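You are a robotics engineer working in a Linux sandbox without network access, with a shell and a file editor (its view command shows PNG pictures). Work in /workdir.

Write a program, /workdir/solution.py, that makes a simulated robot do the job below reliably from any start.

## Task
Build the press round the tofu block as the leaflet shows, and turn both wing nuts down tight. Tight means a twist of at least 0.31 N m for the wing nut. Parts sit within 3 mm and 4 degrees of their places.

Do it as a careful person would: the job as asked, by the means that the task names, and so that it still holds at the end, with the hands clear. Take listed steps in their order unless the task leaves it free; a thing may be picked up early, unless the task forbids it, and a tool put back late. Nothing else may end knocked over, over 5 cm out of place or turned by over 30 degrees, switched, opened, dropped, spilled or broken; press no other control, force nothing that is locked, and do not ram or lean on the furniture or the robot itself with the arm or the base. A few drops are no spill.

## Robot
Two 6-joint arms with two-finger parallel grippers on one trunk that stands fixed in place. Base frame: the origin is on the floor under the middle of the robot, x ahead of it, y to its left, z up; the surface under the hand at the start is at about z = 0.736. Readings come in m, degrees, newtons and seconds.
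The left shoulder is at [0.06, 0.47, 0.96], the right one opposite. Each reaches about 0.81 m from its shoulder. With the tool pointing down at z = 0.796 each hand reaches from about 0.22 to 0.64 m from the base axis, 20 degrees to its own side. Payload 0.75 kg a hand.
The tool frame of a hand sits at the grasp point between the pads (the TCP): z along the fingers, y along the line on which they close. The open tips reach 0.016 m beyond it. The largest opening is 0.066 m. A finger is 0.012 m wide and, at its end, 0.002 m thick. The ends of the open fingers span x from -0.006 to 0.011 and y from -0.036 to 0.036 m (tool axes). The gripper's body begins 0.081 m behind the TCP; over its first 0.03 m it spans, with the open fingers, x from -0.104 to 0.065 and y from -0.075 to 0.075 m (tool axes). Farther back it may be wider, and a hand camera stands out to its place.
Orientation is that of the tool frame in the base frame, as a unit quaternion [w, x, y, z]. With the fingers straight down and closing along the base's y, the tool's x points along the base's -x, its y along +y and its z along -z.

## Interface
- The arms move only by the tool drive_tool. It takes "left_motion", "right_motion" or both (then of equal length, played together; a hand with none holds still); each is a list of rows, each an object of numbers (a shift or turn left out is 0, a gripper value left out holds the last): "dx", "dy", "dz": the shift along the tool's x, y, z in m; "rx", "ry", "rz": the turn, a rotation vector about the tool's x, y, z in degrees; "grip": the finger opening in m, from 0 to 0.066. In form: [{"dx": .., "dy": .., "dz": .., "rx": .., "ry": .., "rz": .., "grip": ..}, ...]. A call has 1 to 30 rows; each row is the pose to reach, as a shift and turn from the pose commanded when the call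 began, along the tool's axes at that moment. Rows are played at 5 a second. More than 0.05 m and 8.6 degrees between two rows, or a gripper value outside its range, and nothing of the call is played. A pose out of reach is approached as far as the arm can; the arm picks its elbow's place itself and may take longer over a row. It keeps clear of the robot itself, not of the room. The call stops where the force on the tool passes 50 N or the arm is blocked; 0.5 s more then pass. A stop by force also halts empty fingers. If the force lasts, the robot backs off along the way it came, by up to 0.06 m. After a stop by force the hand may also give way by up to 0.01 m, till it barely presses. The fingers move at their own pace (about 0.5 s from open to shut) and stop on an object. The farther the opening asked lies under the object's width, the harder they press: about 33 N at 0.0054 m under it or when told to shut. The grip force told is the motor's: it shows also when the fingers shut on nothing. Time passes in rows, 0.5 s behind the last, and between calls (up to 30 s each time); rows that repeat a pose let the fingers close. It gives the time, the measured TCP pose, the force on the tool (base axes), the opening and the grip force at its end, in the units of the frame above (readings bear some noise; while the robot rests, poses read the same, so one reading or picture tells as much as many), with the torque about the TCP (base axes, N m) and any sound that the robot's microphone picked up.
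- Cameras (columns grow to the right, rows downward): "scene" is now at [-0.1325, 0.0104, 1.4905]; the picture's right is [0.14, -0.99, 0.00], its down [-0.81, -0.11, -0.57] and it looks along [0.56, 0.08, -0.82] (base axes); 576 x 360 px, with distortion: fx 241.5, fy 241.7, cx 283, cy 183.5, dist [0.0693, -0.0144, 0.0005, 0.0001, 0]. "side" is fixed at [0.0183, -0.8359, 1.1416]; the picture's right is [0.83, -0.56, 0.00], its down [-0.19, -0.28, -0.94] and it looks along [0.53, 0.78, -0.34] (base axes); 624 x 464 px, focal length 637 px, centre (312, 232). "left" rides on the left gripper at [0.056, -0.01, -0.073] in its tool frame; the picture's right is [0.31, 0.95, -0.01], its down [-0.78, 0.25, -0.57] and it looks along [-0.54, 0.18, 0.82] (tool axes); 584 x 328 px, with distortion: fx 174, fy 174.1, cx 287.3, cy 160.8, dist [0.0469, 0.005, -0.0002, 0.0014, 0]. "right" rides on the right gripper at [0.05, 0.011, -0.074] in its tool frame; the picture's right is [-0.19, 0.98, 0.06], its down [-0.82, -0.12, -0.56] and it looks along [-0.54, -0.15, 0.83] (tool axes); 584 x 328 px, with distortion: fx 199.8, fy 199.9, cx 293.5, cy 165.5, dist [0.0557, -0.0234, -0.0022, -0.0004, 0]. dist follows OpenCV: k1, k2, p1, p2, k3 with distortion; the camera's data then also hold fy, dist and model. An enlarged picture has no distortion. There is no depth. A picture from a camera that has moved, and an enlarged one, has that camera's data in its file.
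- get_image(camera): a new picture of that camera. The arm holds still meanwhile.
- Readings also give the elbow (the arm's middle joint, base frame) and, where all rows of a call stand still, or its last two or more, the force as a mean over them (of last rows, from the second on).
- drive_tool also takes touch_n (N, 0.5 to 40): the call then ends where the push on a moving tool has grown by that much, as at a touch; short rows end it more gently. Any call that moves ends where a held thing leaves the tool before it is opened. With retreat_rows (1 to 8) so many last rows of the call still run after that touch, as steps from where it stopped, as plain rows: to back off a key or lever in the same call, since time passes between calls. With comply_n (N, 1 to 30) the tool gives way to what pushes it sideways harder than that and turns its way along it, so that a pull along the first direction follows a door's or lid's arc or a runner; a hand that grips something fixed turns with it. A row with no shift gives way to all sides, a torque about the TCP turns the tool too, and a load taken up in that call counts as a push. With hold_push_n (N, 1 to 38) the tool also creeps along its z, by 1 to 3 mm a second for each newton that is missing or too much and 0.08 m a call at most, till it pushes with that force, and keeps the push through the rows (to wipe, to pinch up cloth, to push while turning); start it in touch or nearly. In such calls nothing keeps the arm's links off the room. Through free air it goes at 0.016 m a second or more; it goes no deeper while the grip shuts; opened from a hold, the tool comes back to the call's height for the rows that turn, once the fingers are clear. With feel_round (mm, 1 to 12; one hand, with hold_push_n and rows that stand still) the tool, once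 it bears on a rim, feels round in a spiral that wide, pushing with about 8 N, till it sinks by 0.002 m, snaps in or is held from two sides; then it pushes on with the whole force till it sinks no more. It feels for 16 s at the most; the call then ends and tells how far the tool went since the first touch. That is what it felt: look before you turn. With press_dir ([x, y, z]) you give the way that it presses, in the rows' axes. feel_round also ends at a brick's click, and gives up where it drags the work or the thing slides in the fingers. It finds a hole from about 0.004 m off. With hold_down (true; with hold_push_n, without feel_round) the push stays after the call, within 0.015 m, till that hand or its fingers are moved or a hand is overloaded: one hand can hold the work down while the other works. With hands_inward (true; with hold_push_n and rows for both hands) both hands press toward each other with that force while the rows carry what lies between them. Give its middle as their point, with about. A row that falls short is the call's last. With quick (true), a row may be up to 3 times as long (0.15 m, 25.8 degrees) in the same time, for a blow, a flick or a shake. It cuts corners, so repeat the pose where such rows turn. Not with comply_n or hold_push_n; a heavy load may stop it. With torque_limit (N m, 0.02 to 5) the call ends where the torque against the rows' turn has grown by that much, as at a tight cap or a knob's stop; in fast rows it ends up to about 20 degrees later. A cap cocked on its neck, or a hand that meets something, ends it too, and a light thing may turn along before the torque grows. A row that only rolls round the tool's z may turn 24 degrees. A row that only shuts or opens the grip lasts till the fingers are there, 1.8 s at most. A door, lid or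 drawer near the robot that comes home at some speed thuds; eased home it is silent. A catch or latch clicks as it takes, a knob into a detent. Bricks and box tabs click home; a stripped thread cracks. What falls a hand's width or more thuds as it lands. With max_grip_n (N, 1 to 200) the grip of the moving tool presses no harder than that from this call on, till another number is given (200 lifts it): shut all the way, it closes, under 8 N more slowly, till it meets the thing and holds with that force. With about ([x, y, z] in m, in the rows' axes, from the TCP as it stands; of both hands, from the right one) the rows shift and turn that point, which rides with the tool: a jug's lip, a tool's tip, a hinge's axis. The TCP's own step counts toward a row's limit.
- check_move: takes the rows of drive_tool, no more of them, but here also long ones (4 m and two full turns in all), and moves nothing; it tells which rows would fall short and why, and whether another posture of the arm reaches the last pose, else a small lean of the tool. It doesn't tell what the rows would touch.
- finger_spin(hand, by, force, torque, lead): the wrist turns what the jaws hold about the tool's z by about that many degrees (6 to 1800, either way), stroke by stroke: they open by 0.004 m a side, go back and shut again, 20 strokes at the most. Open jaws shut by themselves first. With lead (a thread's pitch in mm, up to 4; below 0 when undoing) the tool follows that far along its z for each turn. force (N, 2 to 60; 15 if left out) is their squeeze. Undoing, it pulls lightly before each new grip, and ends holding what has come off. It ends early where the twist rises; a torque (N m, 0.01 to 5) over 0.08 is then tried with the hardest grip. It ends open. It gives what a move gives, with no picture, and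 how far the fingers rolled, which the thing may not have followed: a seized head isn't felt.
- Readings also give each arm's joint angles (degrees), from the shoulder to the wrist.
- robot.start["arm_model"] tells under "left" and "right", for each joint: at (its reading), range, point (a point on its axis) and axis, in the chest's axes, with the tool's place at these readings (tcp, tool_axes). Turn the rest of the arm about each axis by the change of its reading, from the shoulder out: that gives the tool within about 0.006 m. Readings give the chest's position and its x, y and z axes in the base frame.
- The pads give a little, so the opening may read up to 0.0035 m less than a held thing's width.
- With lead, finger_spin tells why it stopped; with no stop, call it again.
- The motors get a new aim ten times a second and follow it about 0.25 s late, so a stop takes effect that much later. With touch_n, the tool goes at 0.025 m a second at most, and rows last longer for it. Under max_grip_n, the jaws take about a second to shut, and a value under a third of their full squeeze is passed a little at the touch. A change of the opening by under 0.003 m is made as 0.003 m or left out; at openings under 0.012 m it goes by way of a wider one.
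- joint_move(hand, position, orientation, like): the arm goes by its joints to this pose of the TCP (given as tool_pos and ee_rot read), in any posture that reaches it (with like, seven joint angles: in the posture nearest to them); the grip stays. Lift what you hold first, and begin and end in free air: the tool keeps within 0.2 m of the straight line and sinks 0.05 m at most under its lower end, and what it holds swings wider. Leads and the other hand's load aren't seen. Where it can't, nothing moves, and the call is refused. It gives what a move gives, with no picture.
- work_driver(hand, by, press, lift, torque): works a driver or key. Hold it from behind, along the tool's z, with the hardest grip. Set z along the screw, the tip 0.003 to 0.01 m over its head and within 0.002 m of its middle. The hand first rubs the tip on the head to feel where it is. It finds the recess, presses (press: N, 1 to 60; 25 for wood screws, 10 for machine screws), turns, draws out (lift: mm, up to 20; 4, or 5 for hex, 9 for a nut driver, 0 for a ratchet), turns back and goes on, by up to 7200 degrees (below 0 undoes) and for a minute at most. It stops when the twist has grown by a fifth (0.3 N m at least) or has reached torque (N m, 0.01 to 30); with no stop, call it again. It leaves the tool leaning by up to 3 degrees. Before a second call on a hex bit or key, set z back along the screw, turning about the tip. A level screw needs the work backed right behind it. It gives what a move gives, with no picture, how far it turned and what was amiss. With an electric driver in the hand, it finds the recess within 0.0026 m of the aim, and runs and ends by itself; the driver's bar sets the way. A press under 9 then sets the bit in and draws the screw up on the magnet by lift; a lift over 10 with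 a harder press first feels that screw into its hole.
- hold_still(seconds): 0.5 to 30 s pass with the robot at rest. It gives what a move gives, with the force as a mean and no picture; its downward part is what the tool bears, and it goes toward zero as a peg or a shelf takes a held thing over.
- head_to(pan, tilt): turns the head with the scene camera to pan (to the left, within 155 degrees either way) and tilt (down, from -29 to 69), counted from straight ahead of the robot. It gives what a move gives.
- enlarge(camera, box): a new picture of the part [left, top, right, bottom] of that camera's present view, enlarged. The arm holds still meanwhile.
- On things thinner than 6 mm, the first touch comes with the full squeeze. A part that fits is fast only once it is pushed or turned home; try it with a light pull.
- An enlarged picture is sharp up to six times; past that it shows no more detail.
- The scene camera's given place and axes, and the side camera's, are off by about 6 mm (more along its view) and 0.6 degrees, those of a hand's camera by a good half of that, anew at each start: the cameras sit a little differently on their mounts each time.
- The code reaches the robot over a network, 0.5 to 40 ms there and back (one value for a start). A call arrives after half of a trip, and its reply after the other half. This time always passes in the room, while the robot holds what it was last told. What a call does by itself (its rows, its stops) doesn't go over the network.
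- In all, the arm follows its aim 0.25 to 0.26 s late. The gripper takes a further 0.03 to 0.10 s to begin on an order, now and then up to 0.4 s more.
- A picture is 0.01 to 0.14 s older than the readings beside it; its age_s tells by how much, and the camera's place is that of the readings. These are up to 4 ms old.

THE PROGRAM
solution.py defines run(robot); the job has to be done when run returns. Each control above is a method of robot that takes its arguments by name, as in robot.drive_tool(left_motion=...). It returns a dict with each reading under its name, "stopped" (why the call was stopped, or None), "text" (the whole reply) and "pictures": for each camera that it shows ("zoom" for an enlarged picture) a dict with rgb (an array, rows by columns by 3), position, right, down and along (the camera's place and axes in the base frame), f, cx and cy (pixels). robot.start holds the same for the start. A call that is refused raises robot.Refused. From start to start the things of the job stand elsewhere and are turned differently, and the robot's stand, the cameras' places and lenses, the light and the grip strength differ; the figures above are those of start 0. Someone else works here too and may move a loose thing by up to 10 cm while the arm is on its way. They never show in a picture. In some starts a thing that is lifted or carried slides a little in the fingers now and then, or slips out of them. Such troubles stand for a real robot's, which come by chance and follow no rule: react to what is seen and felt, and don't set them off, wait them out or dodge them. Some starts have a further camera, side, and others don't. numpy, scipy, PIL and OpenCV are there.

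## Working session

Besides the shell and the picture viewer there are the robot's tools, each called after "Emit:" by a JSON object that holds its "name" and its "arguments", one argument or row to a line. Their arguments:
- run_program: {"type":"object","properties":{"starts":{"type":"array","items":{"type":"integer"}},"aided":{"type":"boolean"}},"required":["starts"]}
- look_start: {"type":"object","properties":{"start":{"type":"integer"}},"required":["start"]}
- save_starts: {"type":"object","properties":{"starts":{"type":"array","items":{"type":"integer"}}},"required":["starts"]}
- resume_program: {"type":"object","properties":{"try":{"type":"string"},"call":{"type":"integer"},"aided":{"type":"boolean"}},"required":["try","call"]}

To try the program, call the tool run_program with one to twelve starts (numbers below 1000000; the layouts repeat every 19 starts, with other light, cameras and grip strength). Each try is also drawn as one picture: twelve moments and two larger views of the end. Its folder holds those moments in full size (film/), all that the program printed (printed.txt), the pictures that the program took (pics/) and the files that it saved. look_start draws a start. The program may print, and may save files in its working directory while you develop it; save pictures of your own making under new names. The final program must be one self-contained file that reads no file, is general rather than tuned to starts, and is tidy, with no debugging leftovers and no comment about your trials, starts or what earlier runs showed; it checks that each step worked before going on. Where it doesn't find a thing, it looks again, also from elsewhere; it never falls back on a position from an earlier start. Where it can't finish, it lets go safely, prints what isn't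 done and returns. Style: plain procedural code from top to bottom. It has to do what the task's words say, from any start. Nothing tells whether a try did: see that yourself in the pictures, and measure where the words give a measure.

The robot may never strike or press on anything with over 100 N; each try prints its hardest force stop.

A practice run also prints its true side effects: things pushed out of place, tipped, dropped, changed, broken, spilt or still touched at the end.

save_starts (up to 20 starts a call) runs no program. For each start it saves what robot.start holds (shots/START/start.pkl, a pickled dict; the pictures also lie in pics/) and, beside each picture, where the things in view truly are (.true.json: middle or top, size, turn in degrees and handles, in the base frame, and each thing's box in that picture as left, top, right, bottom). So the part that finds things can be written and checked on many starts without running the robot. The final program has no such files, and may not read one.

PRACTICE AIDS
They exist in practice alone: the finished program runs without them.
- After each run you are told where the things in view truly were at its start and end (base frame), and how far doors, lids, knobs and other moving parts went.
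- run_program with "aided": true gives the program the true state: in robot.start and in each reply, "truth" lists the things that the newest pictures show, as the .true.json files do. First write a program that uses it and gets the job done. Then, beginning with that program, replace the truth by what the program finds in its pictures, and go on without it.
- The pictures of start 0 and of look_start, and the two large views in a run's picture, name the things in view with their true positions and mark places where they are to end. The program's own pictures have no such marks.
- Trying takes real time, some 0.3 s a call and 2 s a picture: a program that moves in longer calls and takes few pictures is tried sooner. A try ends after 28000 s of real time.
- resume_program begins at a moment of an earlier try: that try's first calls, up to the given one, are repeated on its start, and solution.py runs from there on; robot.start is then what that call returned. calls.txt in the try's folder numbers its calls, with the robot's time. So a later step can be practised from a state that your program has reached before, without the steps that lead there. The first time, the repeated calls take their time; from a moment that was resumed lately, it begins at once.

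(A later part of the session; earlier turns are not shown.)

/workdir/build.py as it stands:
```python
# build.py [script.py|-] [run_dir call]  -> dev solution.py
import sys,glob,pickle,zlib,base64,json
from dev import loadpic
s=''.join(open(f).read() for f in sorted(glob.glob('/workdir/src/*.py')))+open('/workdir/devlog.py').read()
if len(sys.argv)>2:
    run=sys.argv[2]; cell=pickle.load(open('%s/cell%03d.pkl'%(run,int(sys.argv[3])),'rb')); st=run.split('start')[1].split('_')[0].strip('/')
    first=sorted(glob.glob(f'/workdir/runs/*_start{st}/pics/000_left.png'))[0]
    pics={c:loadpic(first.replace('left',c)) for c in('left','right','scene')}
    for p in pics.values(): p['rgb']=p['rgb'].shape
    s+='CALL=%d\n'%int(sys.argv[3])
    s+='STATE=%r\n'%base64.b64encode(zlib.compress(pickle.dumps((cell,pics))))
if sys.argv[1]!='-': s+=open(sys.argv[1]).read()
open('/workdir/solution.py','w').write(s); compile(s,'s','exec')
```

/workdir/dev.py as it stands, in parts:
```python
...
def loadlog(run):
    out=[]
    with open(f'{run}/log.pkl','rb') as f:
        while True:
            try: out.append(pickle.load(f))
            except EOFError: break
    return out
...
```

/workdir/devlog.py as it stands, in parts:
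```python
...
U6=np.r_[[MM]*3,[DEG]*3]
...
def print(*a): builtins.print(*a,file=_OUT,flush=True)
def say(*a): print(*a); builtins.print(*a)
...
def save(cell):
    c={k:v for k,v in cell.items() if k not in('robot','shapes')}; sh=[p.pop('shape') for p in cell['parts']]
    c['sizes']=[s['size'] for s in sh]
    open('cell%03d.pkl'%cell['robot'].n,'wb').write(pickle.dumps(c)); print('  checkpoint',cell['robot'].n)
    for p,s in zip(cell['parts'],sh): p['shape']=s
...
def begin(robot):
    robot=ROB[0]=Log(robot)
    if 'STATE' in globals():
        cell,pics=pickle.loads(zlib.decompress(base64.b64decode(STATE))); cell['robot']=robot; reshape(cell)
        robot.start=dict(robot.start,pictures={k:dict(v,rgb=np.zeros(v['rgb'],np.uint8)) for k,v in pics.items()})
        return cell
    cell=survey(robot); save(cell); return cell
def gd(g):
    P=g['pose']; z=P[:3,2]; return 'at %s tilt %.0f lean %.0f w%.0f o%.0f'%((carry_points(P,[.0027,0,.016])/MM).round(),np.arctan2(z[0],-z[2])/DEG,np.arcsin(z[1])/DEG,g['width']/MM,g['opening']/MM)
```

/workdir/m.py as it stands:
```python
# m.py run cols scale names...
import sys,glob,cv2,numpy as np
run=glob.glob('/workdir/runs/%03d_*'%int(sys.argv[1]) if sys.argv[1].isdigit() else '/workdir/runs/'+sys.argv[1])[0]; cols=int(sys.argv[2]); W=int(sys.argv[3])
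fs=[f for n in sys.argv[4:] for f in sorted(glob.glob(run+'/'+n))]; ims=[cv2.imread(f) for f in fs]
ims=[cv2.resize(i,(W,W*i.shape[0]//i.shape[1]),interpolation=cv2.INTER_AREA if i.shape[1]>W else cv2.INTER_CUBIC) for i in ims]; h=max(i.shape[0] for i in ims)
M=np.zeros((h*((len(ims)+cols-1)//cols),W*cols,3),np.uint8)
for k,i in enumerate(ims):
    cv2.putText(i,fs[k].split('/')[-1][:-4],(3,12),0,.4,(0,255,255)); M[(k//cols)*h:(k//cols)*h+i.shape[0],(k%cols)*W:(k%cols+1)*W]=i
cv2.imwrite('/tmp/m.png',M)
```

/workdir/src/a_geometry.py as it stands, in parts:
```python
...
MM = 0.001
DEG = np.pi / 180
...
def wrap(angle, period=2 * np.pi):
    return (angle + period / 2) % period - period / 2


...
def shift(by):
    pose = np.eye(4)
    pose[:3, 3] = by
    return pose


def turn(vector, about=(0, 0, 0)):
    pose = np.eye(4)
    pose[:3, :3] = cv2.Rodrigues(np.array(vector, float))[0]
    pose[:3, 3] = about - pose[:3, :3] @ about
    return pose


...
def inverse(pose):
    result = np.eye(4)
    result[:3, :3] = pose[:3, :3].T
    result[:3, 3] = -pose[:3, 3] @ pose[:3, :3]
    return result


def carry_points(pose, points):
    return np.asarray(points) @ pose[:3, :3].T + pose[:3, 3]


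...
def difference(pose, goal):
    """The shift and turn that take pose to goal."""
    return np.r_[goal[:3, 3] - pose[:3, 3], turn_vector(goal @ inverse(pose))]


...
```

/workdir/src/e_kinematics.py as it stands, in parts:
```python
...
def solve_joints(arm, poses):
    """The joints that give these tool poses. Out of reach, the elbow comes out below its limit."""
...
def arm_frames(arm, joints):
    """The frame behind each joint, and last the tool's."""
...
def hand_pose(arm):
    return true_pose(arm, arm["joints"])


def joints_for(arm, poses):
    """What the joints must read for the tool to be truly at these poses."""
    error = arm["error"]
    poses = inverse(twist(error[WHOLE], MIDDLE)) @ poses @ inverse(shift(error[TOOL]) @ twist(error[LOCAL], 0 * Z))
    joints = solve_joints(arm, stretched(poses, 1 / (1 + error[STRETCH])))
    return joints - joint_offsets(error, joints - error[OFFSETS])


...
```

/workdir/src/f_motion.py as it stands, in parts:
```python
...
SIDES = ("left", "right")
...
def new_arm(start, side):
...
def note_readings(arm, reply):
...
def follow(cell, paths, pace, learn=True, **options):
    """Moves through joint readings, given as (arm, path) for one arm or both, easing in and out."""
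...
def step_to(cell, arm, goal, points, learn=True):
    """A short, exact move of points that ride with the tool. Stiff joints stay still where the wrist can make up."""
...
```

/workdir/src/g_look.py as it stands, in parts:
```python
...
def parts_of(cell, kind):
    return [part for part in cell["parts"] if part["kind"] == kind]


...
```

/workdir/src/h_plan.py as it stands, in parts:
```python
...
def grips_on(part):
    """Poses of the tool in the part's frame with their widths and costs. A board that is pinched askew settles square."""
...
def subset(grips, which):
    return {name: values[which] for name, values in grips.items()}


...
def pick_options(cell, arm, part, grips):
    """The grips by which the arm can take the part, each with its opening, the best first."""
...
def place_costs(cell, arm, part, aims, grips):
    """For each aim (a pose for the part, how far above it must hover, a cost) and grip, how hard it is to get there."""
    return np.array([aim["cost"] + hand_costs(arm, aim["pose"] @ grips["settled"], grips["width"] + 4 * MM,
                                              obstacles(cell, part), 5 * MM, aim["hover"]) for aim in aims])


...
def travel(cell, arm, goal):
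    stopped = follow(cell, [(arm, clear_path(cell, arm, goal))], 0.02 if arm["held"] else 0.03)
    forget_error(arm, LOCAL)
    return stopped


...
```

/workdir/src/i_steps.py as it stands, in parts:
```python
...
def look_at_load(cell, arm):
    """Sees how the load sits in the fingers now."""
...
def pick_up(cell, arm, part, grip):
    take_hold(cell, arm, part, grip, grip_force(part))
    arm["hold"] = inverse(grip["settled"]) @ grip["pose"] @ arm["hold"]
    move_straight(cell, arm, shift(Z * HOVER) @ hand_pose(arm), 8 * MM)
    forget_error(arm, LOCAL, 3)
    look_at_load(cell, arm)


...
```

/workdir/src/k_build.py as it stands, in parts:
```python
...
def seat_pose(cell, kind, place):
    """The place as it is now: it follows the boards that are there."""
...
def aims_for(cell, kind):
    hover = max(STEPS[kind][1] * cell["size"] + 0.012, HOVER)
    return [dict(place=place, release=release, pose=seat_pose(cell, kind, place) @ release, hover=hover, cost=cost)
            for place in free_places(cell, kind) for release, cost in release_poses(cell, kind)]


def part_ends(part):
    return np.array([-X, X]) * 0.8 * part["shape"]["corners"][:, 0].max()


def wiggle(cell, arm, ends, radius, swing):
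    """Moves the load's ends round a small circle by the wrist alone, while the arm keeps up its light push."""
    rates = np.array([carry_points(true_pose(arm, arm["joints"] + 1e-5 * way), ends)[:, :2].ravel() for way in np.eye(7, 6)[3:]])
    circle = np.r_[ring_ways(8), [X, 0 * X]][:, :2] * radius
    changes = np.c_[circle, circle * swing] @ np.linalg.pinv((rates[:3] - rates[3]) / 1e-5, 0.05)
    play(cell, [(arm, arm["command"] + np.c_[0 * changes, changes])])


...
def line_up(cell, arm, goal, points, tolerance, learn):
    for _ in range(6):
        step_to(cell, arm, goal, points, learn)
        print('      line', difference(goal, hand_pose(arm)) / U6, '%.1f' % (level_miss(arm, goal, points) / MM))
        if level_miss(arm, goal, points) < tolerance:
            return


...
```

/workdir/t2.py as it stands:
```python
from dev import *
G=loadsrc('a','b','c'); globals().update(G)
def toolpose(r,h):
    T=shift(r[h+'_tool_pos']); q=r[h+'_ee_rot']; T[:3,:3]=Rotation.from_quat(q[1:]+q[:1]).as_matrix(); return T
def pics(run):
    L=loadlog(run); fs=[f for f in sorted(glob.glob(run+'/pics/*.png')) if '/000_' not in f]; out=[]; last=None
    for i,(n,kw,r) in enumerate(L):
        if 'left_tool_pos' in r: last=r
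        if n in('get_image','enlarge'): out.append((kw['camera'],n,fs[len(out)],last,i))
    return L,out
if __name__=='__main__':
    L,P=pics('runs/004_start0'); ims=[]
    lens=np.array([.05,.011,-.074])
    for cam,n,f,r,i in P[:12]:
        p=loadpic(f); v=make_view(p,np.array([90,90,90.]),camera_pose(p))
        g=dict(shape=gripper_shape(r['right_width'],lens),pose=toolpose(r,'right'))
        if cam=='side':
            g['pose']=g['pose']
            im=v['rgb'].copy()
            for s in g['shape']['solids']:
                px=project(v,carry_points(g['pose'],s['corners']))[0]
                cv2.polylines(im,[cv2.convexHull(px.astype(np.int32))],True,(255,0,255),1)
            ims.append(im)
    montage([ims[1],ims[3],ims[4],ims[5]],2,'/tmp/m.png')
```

```bash
cd /workdir && cat > jl.py <<'E'
# jl.py run side first last [cell.pkl]: commands vs joints, as changes
from sim import *
import glob
np.set_printoptions(precision=2,suppress=True,linewidth=200,sign=' ',floatmode='fixed')
def track(run,side,cellf=None):
    L=loadlog(run)
    st=pickle.load(open('shots/0/start.pkl','rb'))
    arm=new_arm(st,side); cmd=None
    if cellf:
        c=pickle.load(open(cellf,'rb')); arm=[x for x in c['arms'] if x['side']==side][0]; cmd=arm_frames(arm,arm['command'])[-1]
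    for name,kw,r in L:
        if name=='joint_move' and kw['hand']==side:
            cmd=shift(kw['position']); cmd[:3,:3]=Rotation.from_quat(np.roll(kw['orientation'],-1)).as_matrix()
        elif name=='drive_tool' and side+'_motion' in kw and cmd is not None:
            w=kw[side+'_motion'][-1]; cmd=cmd@shift([w['dx'],w['dy'],w['dz']])@turn(np.r_[w['rx'],w['ry'],w['rz']]*DEG)
        else: continue
        note_readings(arm,r); yield r['n'],len(kw.get(side+'_motion',[])),arm['joints'].copy(),solve_joints(arm,cmd),r
if __name__=='__main__':
    run=glob.glob('/workdir/runs/%03d_*'%int(sys.argv[1]) if sys.argv[1].isdigit() else '/workdir/runs/'+sys.argv[1])[0]; side=sys.argv[2]; a,b=int(sys.argv[3]),int(sys.argv[4])
    q0=c0=0
    for n,rows,q,c,r in track(run,side,*sys.argv[5:]):
        if a<=n<=b: print(n,'%2d'%rows,'dc',wrap(c-c0)[:5]/DEG,'dq',wrap(q-q0)[:5]/DEG,'c-q',wrap(c-q)/DEG)
        q0,c0=q,c
E
python3 jl.py 18 right 519 598 runs/016_start0/cell096.pkl | head -70
```

```text
519  6 dc [-0.65  0.50  0.00 -0.49 -0.10] dq [-0.20  0.51  0.02 -0.49  0.12] c-q [-0.35 -0.53 -0.43 -0.18 -0.03  0.63]
520  5 dc [ 0.00 -1.42  0.00  0.35 -0.15] dq [-0.02  0.02  0.05  0.09 -0.25] c-q [-0.33 -1.97 -0.48  0.09  0.06  0.33]
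523  6 dc [-0.65  2.62 -3.23  2.59  1.67] dq [-0.58  0.97 -2.27  2.71  1.54] c-q [-0.40 -0.31 -1.44 -0.04  0.19 -0.66]
524  5 dc [ 0.00  0.32  0.00 -0.29 -0.26] dq [-0.01  0.24 -0.16 -0.39 -0.48] c-q [-0.39 -0.24 -1.28  0.07  0.42 -0.71]
525  6 dc [ 0.00  0.44  0.00  0.14  0.08] dq [ 0.03  0.60 -0.20  0.01  0.10] c-q [-0.42 -0.40 -1.08  0.20  0.40 -0.46]
526  6 dc [ 0.00  0.48 -0.00 -0.10  0.01] dq [-0.03  0.66 -0.25  0.28  0.38] c-q [-0.39 -0.57 -0.82 -0.18  0.03 -0.16]
527  5 dc [ 0.00 -1.51  1.47 -0.43 -1.19] dq [-0.14 -0.05  0.75 -0.00 -1.04] c-q [-0.26 -2.04 -0.10 -0.61 -0.12  0.54]
528  5 dc [ 0.00  1.93  0.00  0.44 -0.07] dq [-0.02  0.17  0.30 -0.50 -0.33] c-q [-0.23 -0.28 -0.40  0.34  0.14 -0.16]
529  6 dc [ 0.59  0.30  0.00 -0.58 -0.46] dq [ 0.05 -0.02  0.09 -0.19 -0.20] c-q [ 0.31  0.04 -0.49 -0.05 -0.12  0.72]
530  6 dc [ 0.00  0.24  0.00  0.30 -0.40] dq [ 0.03  0.67 -0.05  0.07 -0.42] c-q [ 0.28 -0.38 -0.45  0.18 -0.09  0.58]
531  5 dc [ 0.00  0.41  0.00 -0.33 -0.18] dq [ 0.06  0.04  0.03 -0.18 -0.40] c-q [ 0.22 -0.01 -0.48  0.02  0.13  0.33]
532  6 dc [ 0.00  0.36  0.00 -0.29 -0.22] dq [ 0.16  0.17  0.01 -0.71 -0.08] c-q [ 0.06  0.17 -0.48  0.44 -0.02  0.09]
533  5 dc [-0.61 -0.55  0.00  0.29  0.52] dq [-0.08  0.04 -0.31  0.51  0.67] c-q [-0.46 -0.42 -0.18  0.23 -0.17 -0.11]
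538 11 dc [ 1.62 -4.78  1.96 -3.38  0.68] dq [ 0.74 -2.80  1.56 -2.58  0.84] c-q [ 0.42 -2.40  0.22 -0.58 -0.34  0.63]
539  5 dc [ 0.15 -0.10  0.00  0.09  0.45] dq [ 0.13 -0.34  0.61 -0.04  0.05] c-q [ 0.43 -2.16 -0.38 -0.44  0.06 -0.22]
540  5 dc [ 0.00 -0.26  0.00 -0.09 -0.83] dq [ 0.16 -0.29  0.13 -0.38 -0.58] c-q [ 0.27 -2.13 -0.52 -0.16 -0.19  0.19]
543  7 dc [-1.81  2.23 -2.15  3.80  0.35] dq [-1.29  0.72 -1.65  3.49 -0.05] c-q [-0.24 -0.62 -1.01  0.15  0.21 -0.51]
544  5 dc [ 0.00 -1.62  0.00  0.38  0.25] dq [ 0.00 -0.35  0.07  0.21  0.18] c-q [-0.24 -1.89 -1.08  0.32  0.29 -0.79]
545  5 dc [ 0.00  1.67  0.00  0.08 -0.01] dq [ 0.00  0.26  0.04  0.29 -0.08] c-q [-0.25 -0.48 -1.11  0.10  0.36 -0.71]
546  5 dc [ 0.00  0.35  0.00 -0.23 -0.34] dq [ 0.02  0.23 -0.09  0.11 -0.26] c-q [-0.27 -0.36 -1.03 -0.23  0.28 -0.17]
547  6 dc [ 0.00  0.42  0.00 -0.12  0.03] dq [ 0.02  0.42 -0.04  0.02  0.24] c-q [-0.28 -0.35 -0.99 -0.37  0.07 -0.18]
548  6 dc [ 0.00  0.40 -0.00 -0.12 -0.33] dq [-0.05  0.59  0.01 -0.33 -0.17] c-q [-0.24 -0.55 -1.00 -0.15 -0.08  0.11]
549  5 dc [-0.00 -0.00  1.65 -0.19 -0.90] dq [ 0.02 -0.05  1.00 -0.67 -1.04] c-q [-0.26 -0.50 -0.35  0.33  0.05 -0.14]
550  5 dc [ 0.00  0.26  0.00 -0.20 -0.64] dq [-0.01  0.01 -0.04  0.09 -0.04] c-q [-0.25 -0.25 -0.31  0.04 -0.55  0.43]
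551  6 dc [ 0.00  0.39  0.00 -0.21 -0.21] dq [-0.05  0.11 -0.22 -0.02 -0.07] c-q [-0.20  0.03 -0.09 -0.15 -0.69  0.59]
552 10 dc [ 0.00  0.00  0.00  0.00  0.00] dq [ 0.09 -0.00  0.13 -0.29 -0.41] c-q [-0.29  0.03 -0.22  0.15 -0.28  0.09]
553 10 dc [ 0.00  0.00  0.00  0.00  0.00] dq [ 0.02  0.52  0.31 -0.12 -0.74] c-q [-0.31 -0.49 -0.54  0.26  0.46 -0.81]
554  5 dc [ 0.00  0.30  0.00 -0.41 -0.44] dq [ 0.01  0.00  0.03 -0.09 -0.08] c-q [-0.32 -0.19 -0.56 -0.06  0.11 -0.64]
555  6 dc [ 0.00  0.37  0.00 -0.17 -0.27] dq [ 0.02  0.03  0.13 -0.29 -0.29] c-q [-0.34  0.15 -0.69  0.07  0.13 -0.38]
556  5 dc [ 0.00 -0.50  0.00  0.16  0.35] dq [-0.02  0.02 -0.06  0.11  0.23] c-q [-0.33 -0.37 -0.63  0.12  0.25 -0.40]
557  5 dc [ 0.00  0.02  0.00  0.07  0.05] dq [ 0.01  0.04 -0.13  0.09  0.20] c-q [-0.34 -0.39 -0.50  0.10  0.10  0.10]
562 11 dc [ 0.00 -5.44  2.63 -0.40 -0.68] dq [-0.00 -3.66  2.40 -0.10 -0.41] c-q [-0.34 -2.18 -0.27 -0.19 -0.17  0.03]
563  6 dc [ 0.00 -0.31 -0.00 -0.19 -0.42] dq [-0.01 -0.40  0.28 -0.31 -0.72] c-q [-0.33 -2.09 -0.55 -0.08  0.13  0.05]
566  6 dc [ 1.02  1.62  1.56 -1.29 -1.35] dq [ 0.32  0.02  1.26 -0.98 -1.26] c-q [ 0.37 -0.49 -0.26 -0.38  0.05  0.16]
567  5 dc [ 0.00  0.00  0.00 -0.34 -0.03] dq [-0.00  0.02  0.18 -0.00 -0.13] c-q [ 0.37 -0.52 -0.44 -0.72  0.14  0.43]
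568  5 dc [ 0.00 -0.00  0.00 -0.30 -0.23] dq [ 0.02 -0.02  0.00 -0.40  0.15] c-q [ 0.34 -0.50 -0.44 -0.62 -0.23  0.41]
569  5 dc [ 0.00  0.00  0.00 -0.15 -0.05] dq [-0.03  0.04  0.01 -0.60 -0.21] c-q [ 0.37 -0.55 -0.45 -0.16 -0.08  0.41]
570  5 dc [ 0.00  0.36 -0.00  0.19 -0.28] dq [ 0.03 -0.00  0.48 -0.20 -0.42] c-q [ 0.34 -0.18 -0.93  0.22  0.06 -0.18]
571  6 dc [ 0.00  0.18  0.00 -0.64 -0.70] dq [ 0.01  0.52 -0.01 -0.02 -0.50] c-q [ 0.33 -0.52 -0.92 -0.39 -0.14  0.57]
572  5 dc [ 0.00  0.39  0.00 -0.17 -0.21] dq [-0.01  0.36 -0.01 -0.20 -0.63] c-q [ 0.33 -0.49 -0.91 -0.36  0.28  0.63]
573  5 dc [ 0.00  0.38  0.00 -0.11 -0.08] dq [-0.01  0.25  0.04 -0.20 -0.45] c-q [ 0.34 -0.36 -0.95 -0.28  0.66  0.25]
574  6 dc [ 0.00  0.36 -0.00 -0.13 -0.29] dq [-0.00  0.11 -0.04 -0.21 -0.13] c-q [ 0.34 -0.11 -0.91 -0.20  0.49  0.32]
575  6 dc [ 0.00  0.30  0.00  0.06 -0.15] dq [ 0.14  0.11  0.00 -0.49  0.19] c-q [ 0.20  0.08 -0.91  0.35  0.15 -0.23]
576 10 dc [ 0.00  0.00  0.00  0.00  0.00] dq [ 0.02  0.12 -0.20  0.01  0.09] c-q [ 0.19 -0.03 -0.71  0.35  0.06 -0.23]
577 10 dc [ 0.00  0.00  0.00  0.00  0.00] dq [ 0.03  0.30 -0.58  0.09  0.32] c-q [ 0.15 -0.34 -0.13  0.26 -0.26 -0.53]
578 10 dc [ 0.00  0.00  0.00  0.00  0.00] dq [ 0.10 -0.03  0.16 -0.29 -0.23] c-q [ 0.05 -0.31 -0.28  0.55 -0.02 -0.13]
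579 10 dc [ 0.00  0.00  0.00  0.00  0.00] dq [ 0.01  0.01  0.05 -0.11 -0.06] c-q [ 0.05 -0.33 -0.33  0.66  0.04 -1.03]
580 10 dc [ 0.00  0.00  0.00  0.00  0.00] dq [-0.00 -0.05  0.06  0.01  0.08] c-q [ 0.05 -0.28 -0.39  0.64 -0.04 -0.23]
581 10 dc [ 0.00  0.00  0.00  0.00  0.00] dq [-0.03  0.01  0.05  0.01 -0.06] c-q [ 0.07 -0.29 -0.45  0.64  0.02 -1.23]
584 10 dc [-0.57 -4.11 -0.00  0.77  2.12] dq [-0.28 -2.66  0.47  1.60  1.66] c-q [-0.22 -1.74 -0.92 -0.19  0.48 -0.31]
587  7 dc [ 0.00  5.01 -6.86  2.84  6.14] dq [ 0.02  3.69 -6.58  2.78  6.33] c-q [-0.23 -0.43 -1.20 -0.14  0.29 -0.48]
588  5 dc [ 0.00  0.36  0.00 -0.23 -0.29] dq [ 0.01  0.21  0.02 -0.30 -0.24] c-q [-0.24 -0.28 -1.23 -0.08  0.24  0.02]
589  6 dc [ 0.00  0.36  0.00  0.02 -0.24] dq [-0.02  0.46 -0.16  0.01 -0.19] c-q [-0.23 -0.38 -1.07 -0.07  0.19 -0.08]
590  6 dc [ 0.00  0.43  0.00  0.03  0.07] dq [-0.09  0.47 -0.17  0.08 -0.05] c-q [-0.14 -0.41 -0.90 -0.13  0.31  0.50]
591  6 dc [ 0.68  0.11  1.50 -0.65 -0.98] dq [ 0.24  0.61  0.66 -0.70 -0.74] c-q [ 0.30 -0.91 -0.07 -0.08  0.07  0.30]
592  5 dc [ 0.00  0.49  0.00 -0.36 -0.02] dq [-0.01  0.05  0.10 -0.00  0.07] c-q [ 0.32 -0.47 -0.16 -0.44 -0.02  0.44]
593  5 dc [ 0.00  0.32  0.00 -0.10 -0.35] dq [ 0.17  0.28  0.12 -0.40 -0.07] c-q [ 0.15 -0.43 -0.29 -0.13 -0.31  0.50]
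594  5 dc [-0.64  0.26  0.00  0.25 -0.45] dq [-0.04  0.07  0.20 -0.19 -0.99] c-q [-0.45 -0.24 -0.49  0.30  0.23 -0.07]
595  6 dc [-0.00  0.28 -0.00 -0.18 -0.46] dq [ 0.02  0.03 -0.01 -0.10 -0.02] c-q [-0.47  0.01 -0.48  0.21 -0.21 -0.54]
596  5 dc [ 0.00  0.00  0.00  0.13  0.46] dq [-0.01  0.00 -0.00 -0.00  0.10] c-q [-0.45  0.01 -0.48  0.34  0.16 -0.61]
597  5 dc [ 0.00  0.00  0.00 -0.01 -0.15] dq [-0.01  0.07 -0.10 -0.01  0.11] c-q [-0.44 -0.06 -0.37  0.34 -0.10 -0.60]
```

```bash
cd /workdir && cat > t15.py <<'E'
from jl import *
import re
rows=[]
for run,cf in (('runs/018_start0','runs/016_start0/cell096.pkl'),('runs/016_start0',None)):
  for side in SIDES:
    T=list(track(run,side,cf))
    for a,b in zip(T,T[1:]):
        e0,e1=wrap(a[3]-a[2])/DEG,wrap(b[3]-b[2])/DEG
        if e1[1]<-0.33 and e0[1]<-0.33: rows.append((b[1],wrap(b[3]-a[3])/DEG,wrap(b[2]-a[2])/DEG,e0,e1,b[2]/DEG,side=='left'))
n,dc,dq,e0,e1,q,left=(np.array(c) for c in zip(*rows))
still=abs(dc).max(1)<1e-3; small=(abs(dc).max(1)<2)&~still; big=abs(dc[:,3:]).min(1)>2
for nm,s in(('still',still),('small',small),('big',big)):
    print(nm,s.sum(),'e mean',e1[s].mean(0),'sd',e1[s].std(0),'sd dq-dc',(dq-dc)[s].std(0))
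for j in (3,4,5):
    s=small; A=np.c_[np.ones(len(n)),e0[:,j],dc[:,j],np.sign(dc[:,j]),e1[:,0],e1[:,1],e1[:,2],left][s]
    w=np.linalg.lstsq(A,e1[s,j])[0]; print(j,w,'res',(e1[s,j]-A@w).std().round(2))
print(np.corrcoef(e1[small][:,3:].T))
k=small&(abs(dc[:,2])<1e-3); print('J3 creep',dq[k,2].std(),np.corrcoef(dq[k,2],e1[k,4])[0,1],np.corrcoef(dq[k,2],e0[k,2])[0,1]); k=small&(abs(dc[:,0])<1e-3); print('J1 creep',dq[k,0].std(),np.corrcoef(dq[k,0],e1[k,3])[0,1])
E
python3 t15.py
```

```text
still 50 e mean [-0.02 -0.93 -0.35  0.02  0.02 -0.05] sd [ 0.27  0.58  0.37  0.26  0.31  0.35] sd dq-dc [ 0.03  0.07  0.15  0.19  0.18  0.20]
small 316 e mean [-0.05 -0.90 -0.53  0.01  0.01 -0.03] sd [ 0.27  0.66  0.37  0.23  0.28  0.33] sd dq-dc [ 0.18  0.72  0.30  0.19  0.32  0.33]
big 55 e mean [-0.00 -1.21 -0.33  0.02 -0.03 -0.12] sd [ 0.29  0.67  0.51  0.28  0.28  0.44] sd dq-dc [ 0.40  1.08  0.69  0.37  0.41  0.50]
3 [ 0.04  0.61  0.28  0.01  0.03  0.01  0.05  0.02] res 0.15
4 [ 0.01  0.22  0.08  0.05 -0.03  0.07 -0.24 -0.04] res 0.22
5 [ 0.02  0.51  0.40  0.03 -0.01 -0.00  0.02 -0.07] res 0.18
[[ 1.00 -0.02 -0.48]
 [-0.02  1.00 -0.05]
 [-0.48 -0.05  1.00]]
J3 creep 0.22144938357256272 0.3136719706634106 0.6047563753616447
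J1 creep 0.04359124158078696 0.13382357007337406
```

```bash
cd /workdir
cat > /tmp/s.py <<'E'
def run(robot):
    cell=begin(robot); robot=cell['robot']; arm=cell['arms'][1]
    nut=min(parts_of(cell,'nut'),key=lambda p:p['pose'][0,3])
    g=grips_on(nut); g=subset(g,(g['pose'][:,2,2]<-.999)&(g['width']>.03)); g['pose']=g['settled']=g['pose']@shift(X*2.7*MM)
    grip=subset(pick_options(cell,arm,nut,g),0); say(gd(grip))
    pick_up(cell,arm,nut,grip); print(arm['hold'][:3,3]/MM)
    aims=aims_for(cell,'nut'); costs=place_costs(cell,arm,nut,aims,dict(settled=inverse(arm["hold"])[None], width=grip["width"]))[:, 0]
    j6=np.array([joints_for(arm,a['pose']@inverse(arm['hold']))[5] for a in aims]); aim=aims[(costs+j6*.3).argmin()]; print(costs,j6/DEG)
    travel(cell,arm,joints_for(arm,shift(Z*.035)@aim['pose']@inverse(arm['hold'])))
    for h in (.022,.015):
        look_at_load(cell,arm); goal=seat_pose(cell,'nut',aim['place'])@aim['release']@inverse(arm['hold']); ends=carry_points(arm['hold'],part_ends(nut))
        line_up(cell,arm,shift(Z*h)@goal,ends,.7*MM,True)
    save(cell)
    for h in (.012,.010,.008,.006,.004):
        step_to(cell,arm,shift(Z*h)@goal,ends,False); print(h,difference(goal,hand_pose(arm))/U6)
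    for r in (1,1.5,2): wiggle(cell,arm,ends,r*MM,1); print(r,difference(goal,hand_pose(arm))/U6)
    look_at_load(cell,arm); save(cell)
    for k in range(6):
        follow(cell,[(arm,[arm['joints']+np.r_[0,0,0,0,0,45*DEG]])],.02,False); print('turn',difference(goal,hand_pose(arm))[:3]/MM,arm['twist'],(arm['command']-arm['joints'])/DEG)
    look_at_load(cell,arm); save(cell)
E
python3 build.py /tmp/s.py runs/018_start0 867
```

```text
(no output)
```

Emit:
{"name": "resume_program", "arguments": {
  "try": "018_start0",
  "call": 867
}}

```text
start 0: the program ran to its end; ended at 1495 s after 47 calls; force stops 0; side effects: tp nut is still touched; picture: runs/019_start0/film.png
truly, at the start (base frame, m): press base middle [0.459, -0.061, 0.808], turned -88.0 degrees; tofu block middle [0.627, -0.06, 0.761], turned 99.0 degrees; narrow side board middle [0.411, 0.181, 0.747], turned -97.0 degrees; narrow side board middle [0.48, 0.214, 0.747], turned -110.0 degrees; wide end board middle [0.433, -0.247, 0.757], turned 7.0 degrees; wide end board middle [0.39, -0.29, 0.757], turned -25.0 degrees; wide side board middle [0.57, 0.168, 0.757], turned -94.0 degrees; wide side board middle [0.616, 0.169, 0.757], turned -90.0 degrees; narrow end board middle [0.426, -0.342, 0.747], turned 5.0 degrees; narrow end board middle [0.474, -0.399, 0.747], turned -6.0 degrees; pressing plate middle [0.624, -0.236, 0.754], turned -63.0 degrees; cross bar middle [0.69, 0.232, 0.746], turned -107.0 degrees; press collar middle [0.517, 0.362, 0.742], turned -59.0 degrees; press collar middle [0.544, 0.313, 0.742], turned -84.0 degrees; wing nut middle [0.487, -0.465, 0.747], turned -88.0 degrees; wing nut middle [0.627, -0.422, 0.747], turned -55.0 degrees
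truly, at the end (base frame, m): press base middle [0.351, -0.042, 0.808], turned -90.0 degrees; tofu block middle [0.348, -0.04, 0.783], turned 90.0 degrees; narrow side board middle [0.388, -0.041, 0.769], turned -90.0 degrees; narrow side board middle [0.315, -0.04, 0.769], turned 90.0 degrees; wide end board middle [0.352, -0.11, 0.78], turned 180.0 degrees; wide end board middle [0.352, 0.029, 0.78], turned 180.0 degrees; wide side board middle [0.389, -0.04, 0.8], turned -90.0 degrees; wide side board middle [0.316, -0.04, 0.8], turned -90.0 degrees; narrow end board middle [0.353, 0.029, 0.811], turned 180.0 degrees; narrow end board middle [0.352, -0.11, 0.811], turned 180.0 degrees; pressing plate middle [0.355, -0.039, 0.83], turned 90.0 degrees; cross bar middle [0.35, -0.042, 0.861], turned -90.0 degrees; press collar middle [0.349, 0.063, 0.883], turned 111.0 degrees; press collar middle [0.351, -0.149, 0.867], turned -175.0 degrees; wing nut middle [0.35, -0.148, 0.884], turned -178.0 degrees; wing nut middle [0.627, -0.422, 0.747], turned -55.0 degrees
at [ 0.  3. 11.] tilt 0 lean 0 w43 o66
```

```bash
cd /workdir && cut -c1-170 runs/019_start0/out.txt | head -50; ls runs/019_start0/*.jpg | tr '\n' ' ' | sed 's/runs.019_start0.//g'
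```

```text
at [ 0.  3. 11.] tilt 0 lean 0 w43 o66
  [873] look nut m 0.92/220 views 0.96 0.86 0.97 hand [ 0.   0.1 -0.1 -0.   0.1 -0. ] moved [-0.  -0.   0.   0.   0.  -0.1]
   pick miss [ 0.3 -0.5 -0.8 -0.1  0.2 -0.2] opening 42.3 of 43.31675697710477
  [881] look nut m 0.94/230 views 0.96 0.91 0.97 hand [ 0.1  0.2 -0.3 -0.1 -0.1 -0.1] moved [-0.8  0.4  1.1  0.5 -1.9  0.4]
[ 0.1  0.1 26.9]
[0.  0.  0.  0.  0.  0.  0.  0.7 0.9 0.  0.  0.  inf inf inf inf inf inf inf inf inf inf inf inf] [  45.1   16.   -13.2  -42.4  -72.  -102.  -132.5 -163.4  165.6  134.8  
  [885] look nut m 0.74/229 views 0.68 0.61 0.65 hand [-0.6  0.3  0.3 -0.  -0.1 -0.1] moved [-0.1 -0.  -0.1  0.6 -1.1 -0. ]
      line [ 0.4  2.5  2.   0.6 -0.6  0.2] 2.9
      line [-0.2  1.8  0.7  0.3 -0.3  0.2] 1.9
      line [ 0.1  0.7  0.   0.2 -0.   0. ] 0.8
      line [ 0.8 -0.9  0.5 -0.2 -0.  -0.2] 1.3
      line [ 0.6 -0.  -0.8 -0.2  0.2 -0.2] 0.5
  [893] look nut m 0.75/219 views 0.69 0.61 0.66 hand [-0.2  0.  -0.1 -0.  -0.1 -0. ] moved [-0.1 -0.2 -0.3  0.8  0.5 -0.9]
      line [ 0.1  0.7 -0.7 -0.2  0.6  0.3] 0.6
  checkpoint 894
0.012 [ 0.   0.3 10.6 -0.1  0.3  0.4]
0.01 [-0.8 -0.2  8.8 -0.3  0.1  0.3]
0.008 [-0.4  0.1  7.9 -0.2  0.2  0.2]
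0.006 [-0.4  0.1  7.9 -0.2  0.2  0.2]
0.004 [-0.3  0.1  7.8 -0.2  0.2  0.2]
1 [-0.3  0.1  7.8 -0.2  0.2 -0. ]
1.5 [-0.2  0.2  7.8 -0.3  0.2 -0.1]
2 [-0.1  0.3  7.7 -0.3  0.1 -0.3]
  [905] look nut m 0.78/209 views 0.71 0.65 0.64 hand [ 0. -0. -0. -0. -0. -0.] moved [-0.1  0.1 -0.1  0.2  0.7  0.7]
  checkpoint 905
turn [0.  0.2 7.4] -0.08130367042113074 [ 0.1  0.1 -0.4  0.2 -0.3  0.5]
turn [ 0.4 -0.2  6.8] -0.10003605824461685 [ 0.3 -0.1 -0.3 -0.1 -0.3  0.5]
turn [ 0.6 -0.5  6.5] -0.07889182360502243 [ 0.4 -0.1 -0.3 -0.2 -0.2  0.3]
turn [ 0.5 -0.8  6.5] -0.10489368229643317 [ 0.4 -0.1 -0.3 -0.1 -0.2  0.6]
turn [ 0.  -1.   6.2] -0.10046890425128287 [ 0.3 -0.1 -0.4  0.1 -0.3  0.6]
turn [-0.6 -0.8  5.4] -0.10641091064479914 [ 0.3 -0.2 -0.4 -0.  -0.3  0.6]
  [914] look nut m 0.90/199 views 0.82 0.77 0.66 hand [ 0.2  0.4 -0.   0.  -0.   0. ] moved [-0.  -0.3  0.5  1.5 -1.4 -0.1]
  checkpoint 914
look873_0.jpg look873_1.jpg look873_2.jpg look881_0.jpg look881_1.jpg look881_2.jpg look885_0.jpg look885_1.jpg look885_2.jpg look893_0.jpg look893_1.jpg look893_2.jpg look905_0.jpg look905_1.jpg look905_2.jpg look914_0.jpg look914_1.jpg look914_2.jpg 
```

```bash
cd /workdir && python3 m.py 19 2 700 look893_[12].jpg look914_[12].jpg
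```

```text
(no output)
```

View /tmp/m.png

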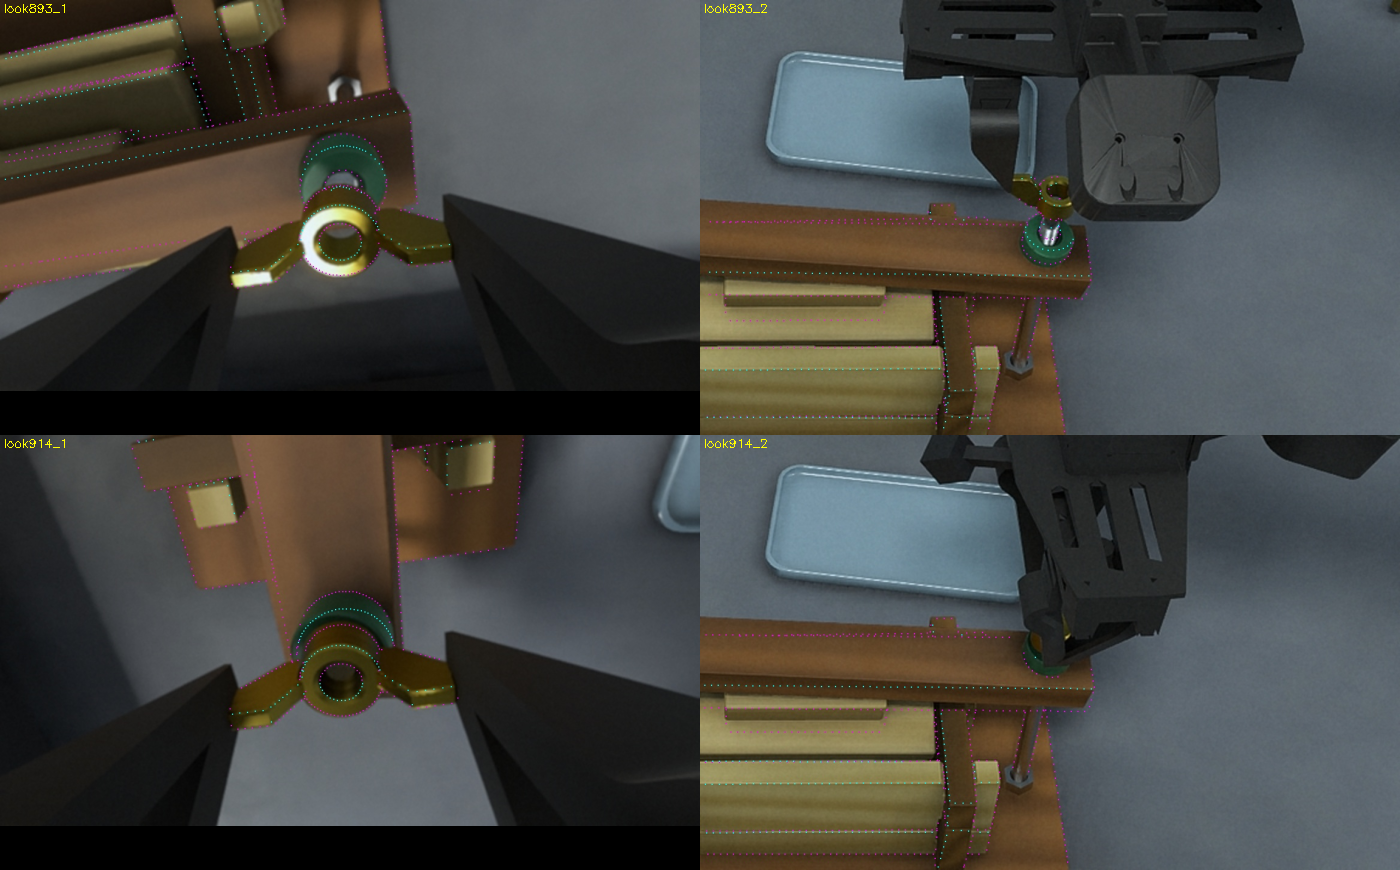

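```bash
cd /workdir; python3 m.py 18 3 520 look130_1.jpg look164_1.jpg look269_[01].jpg look335_[01].jpg look458_1.jpg look502_[01].jpg look603_0.jpg look664_[01].jpg
```

```text
(no output)
```

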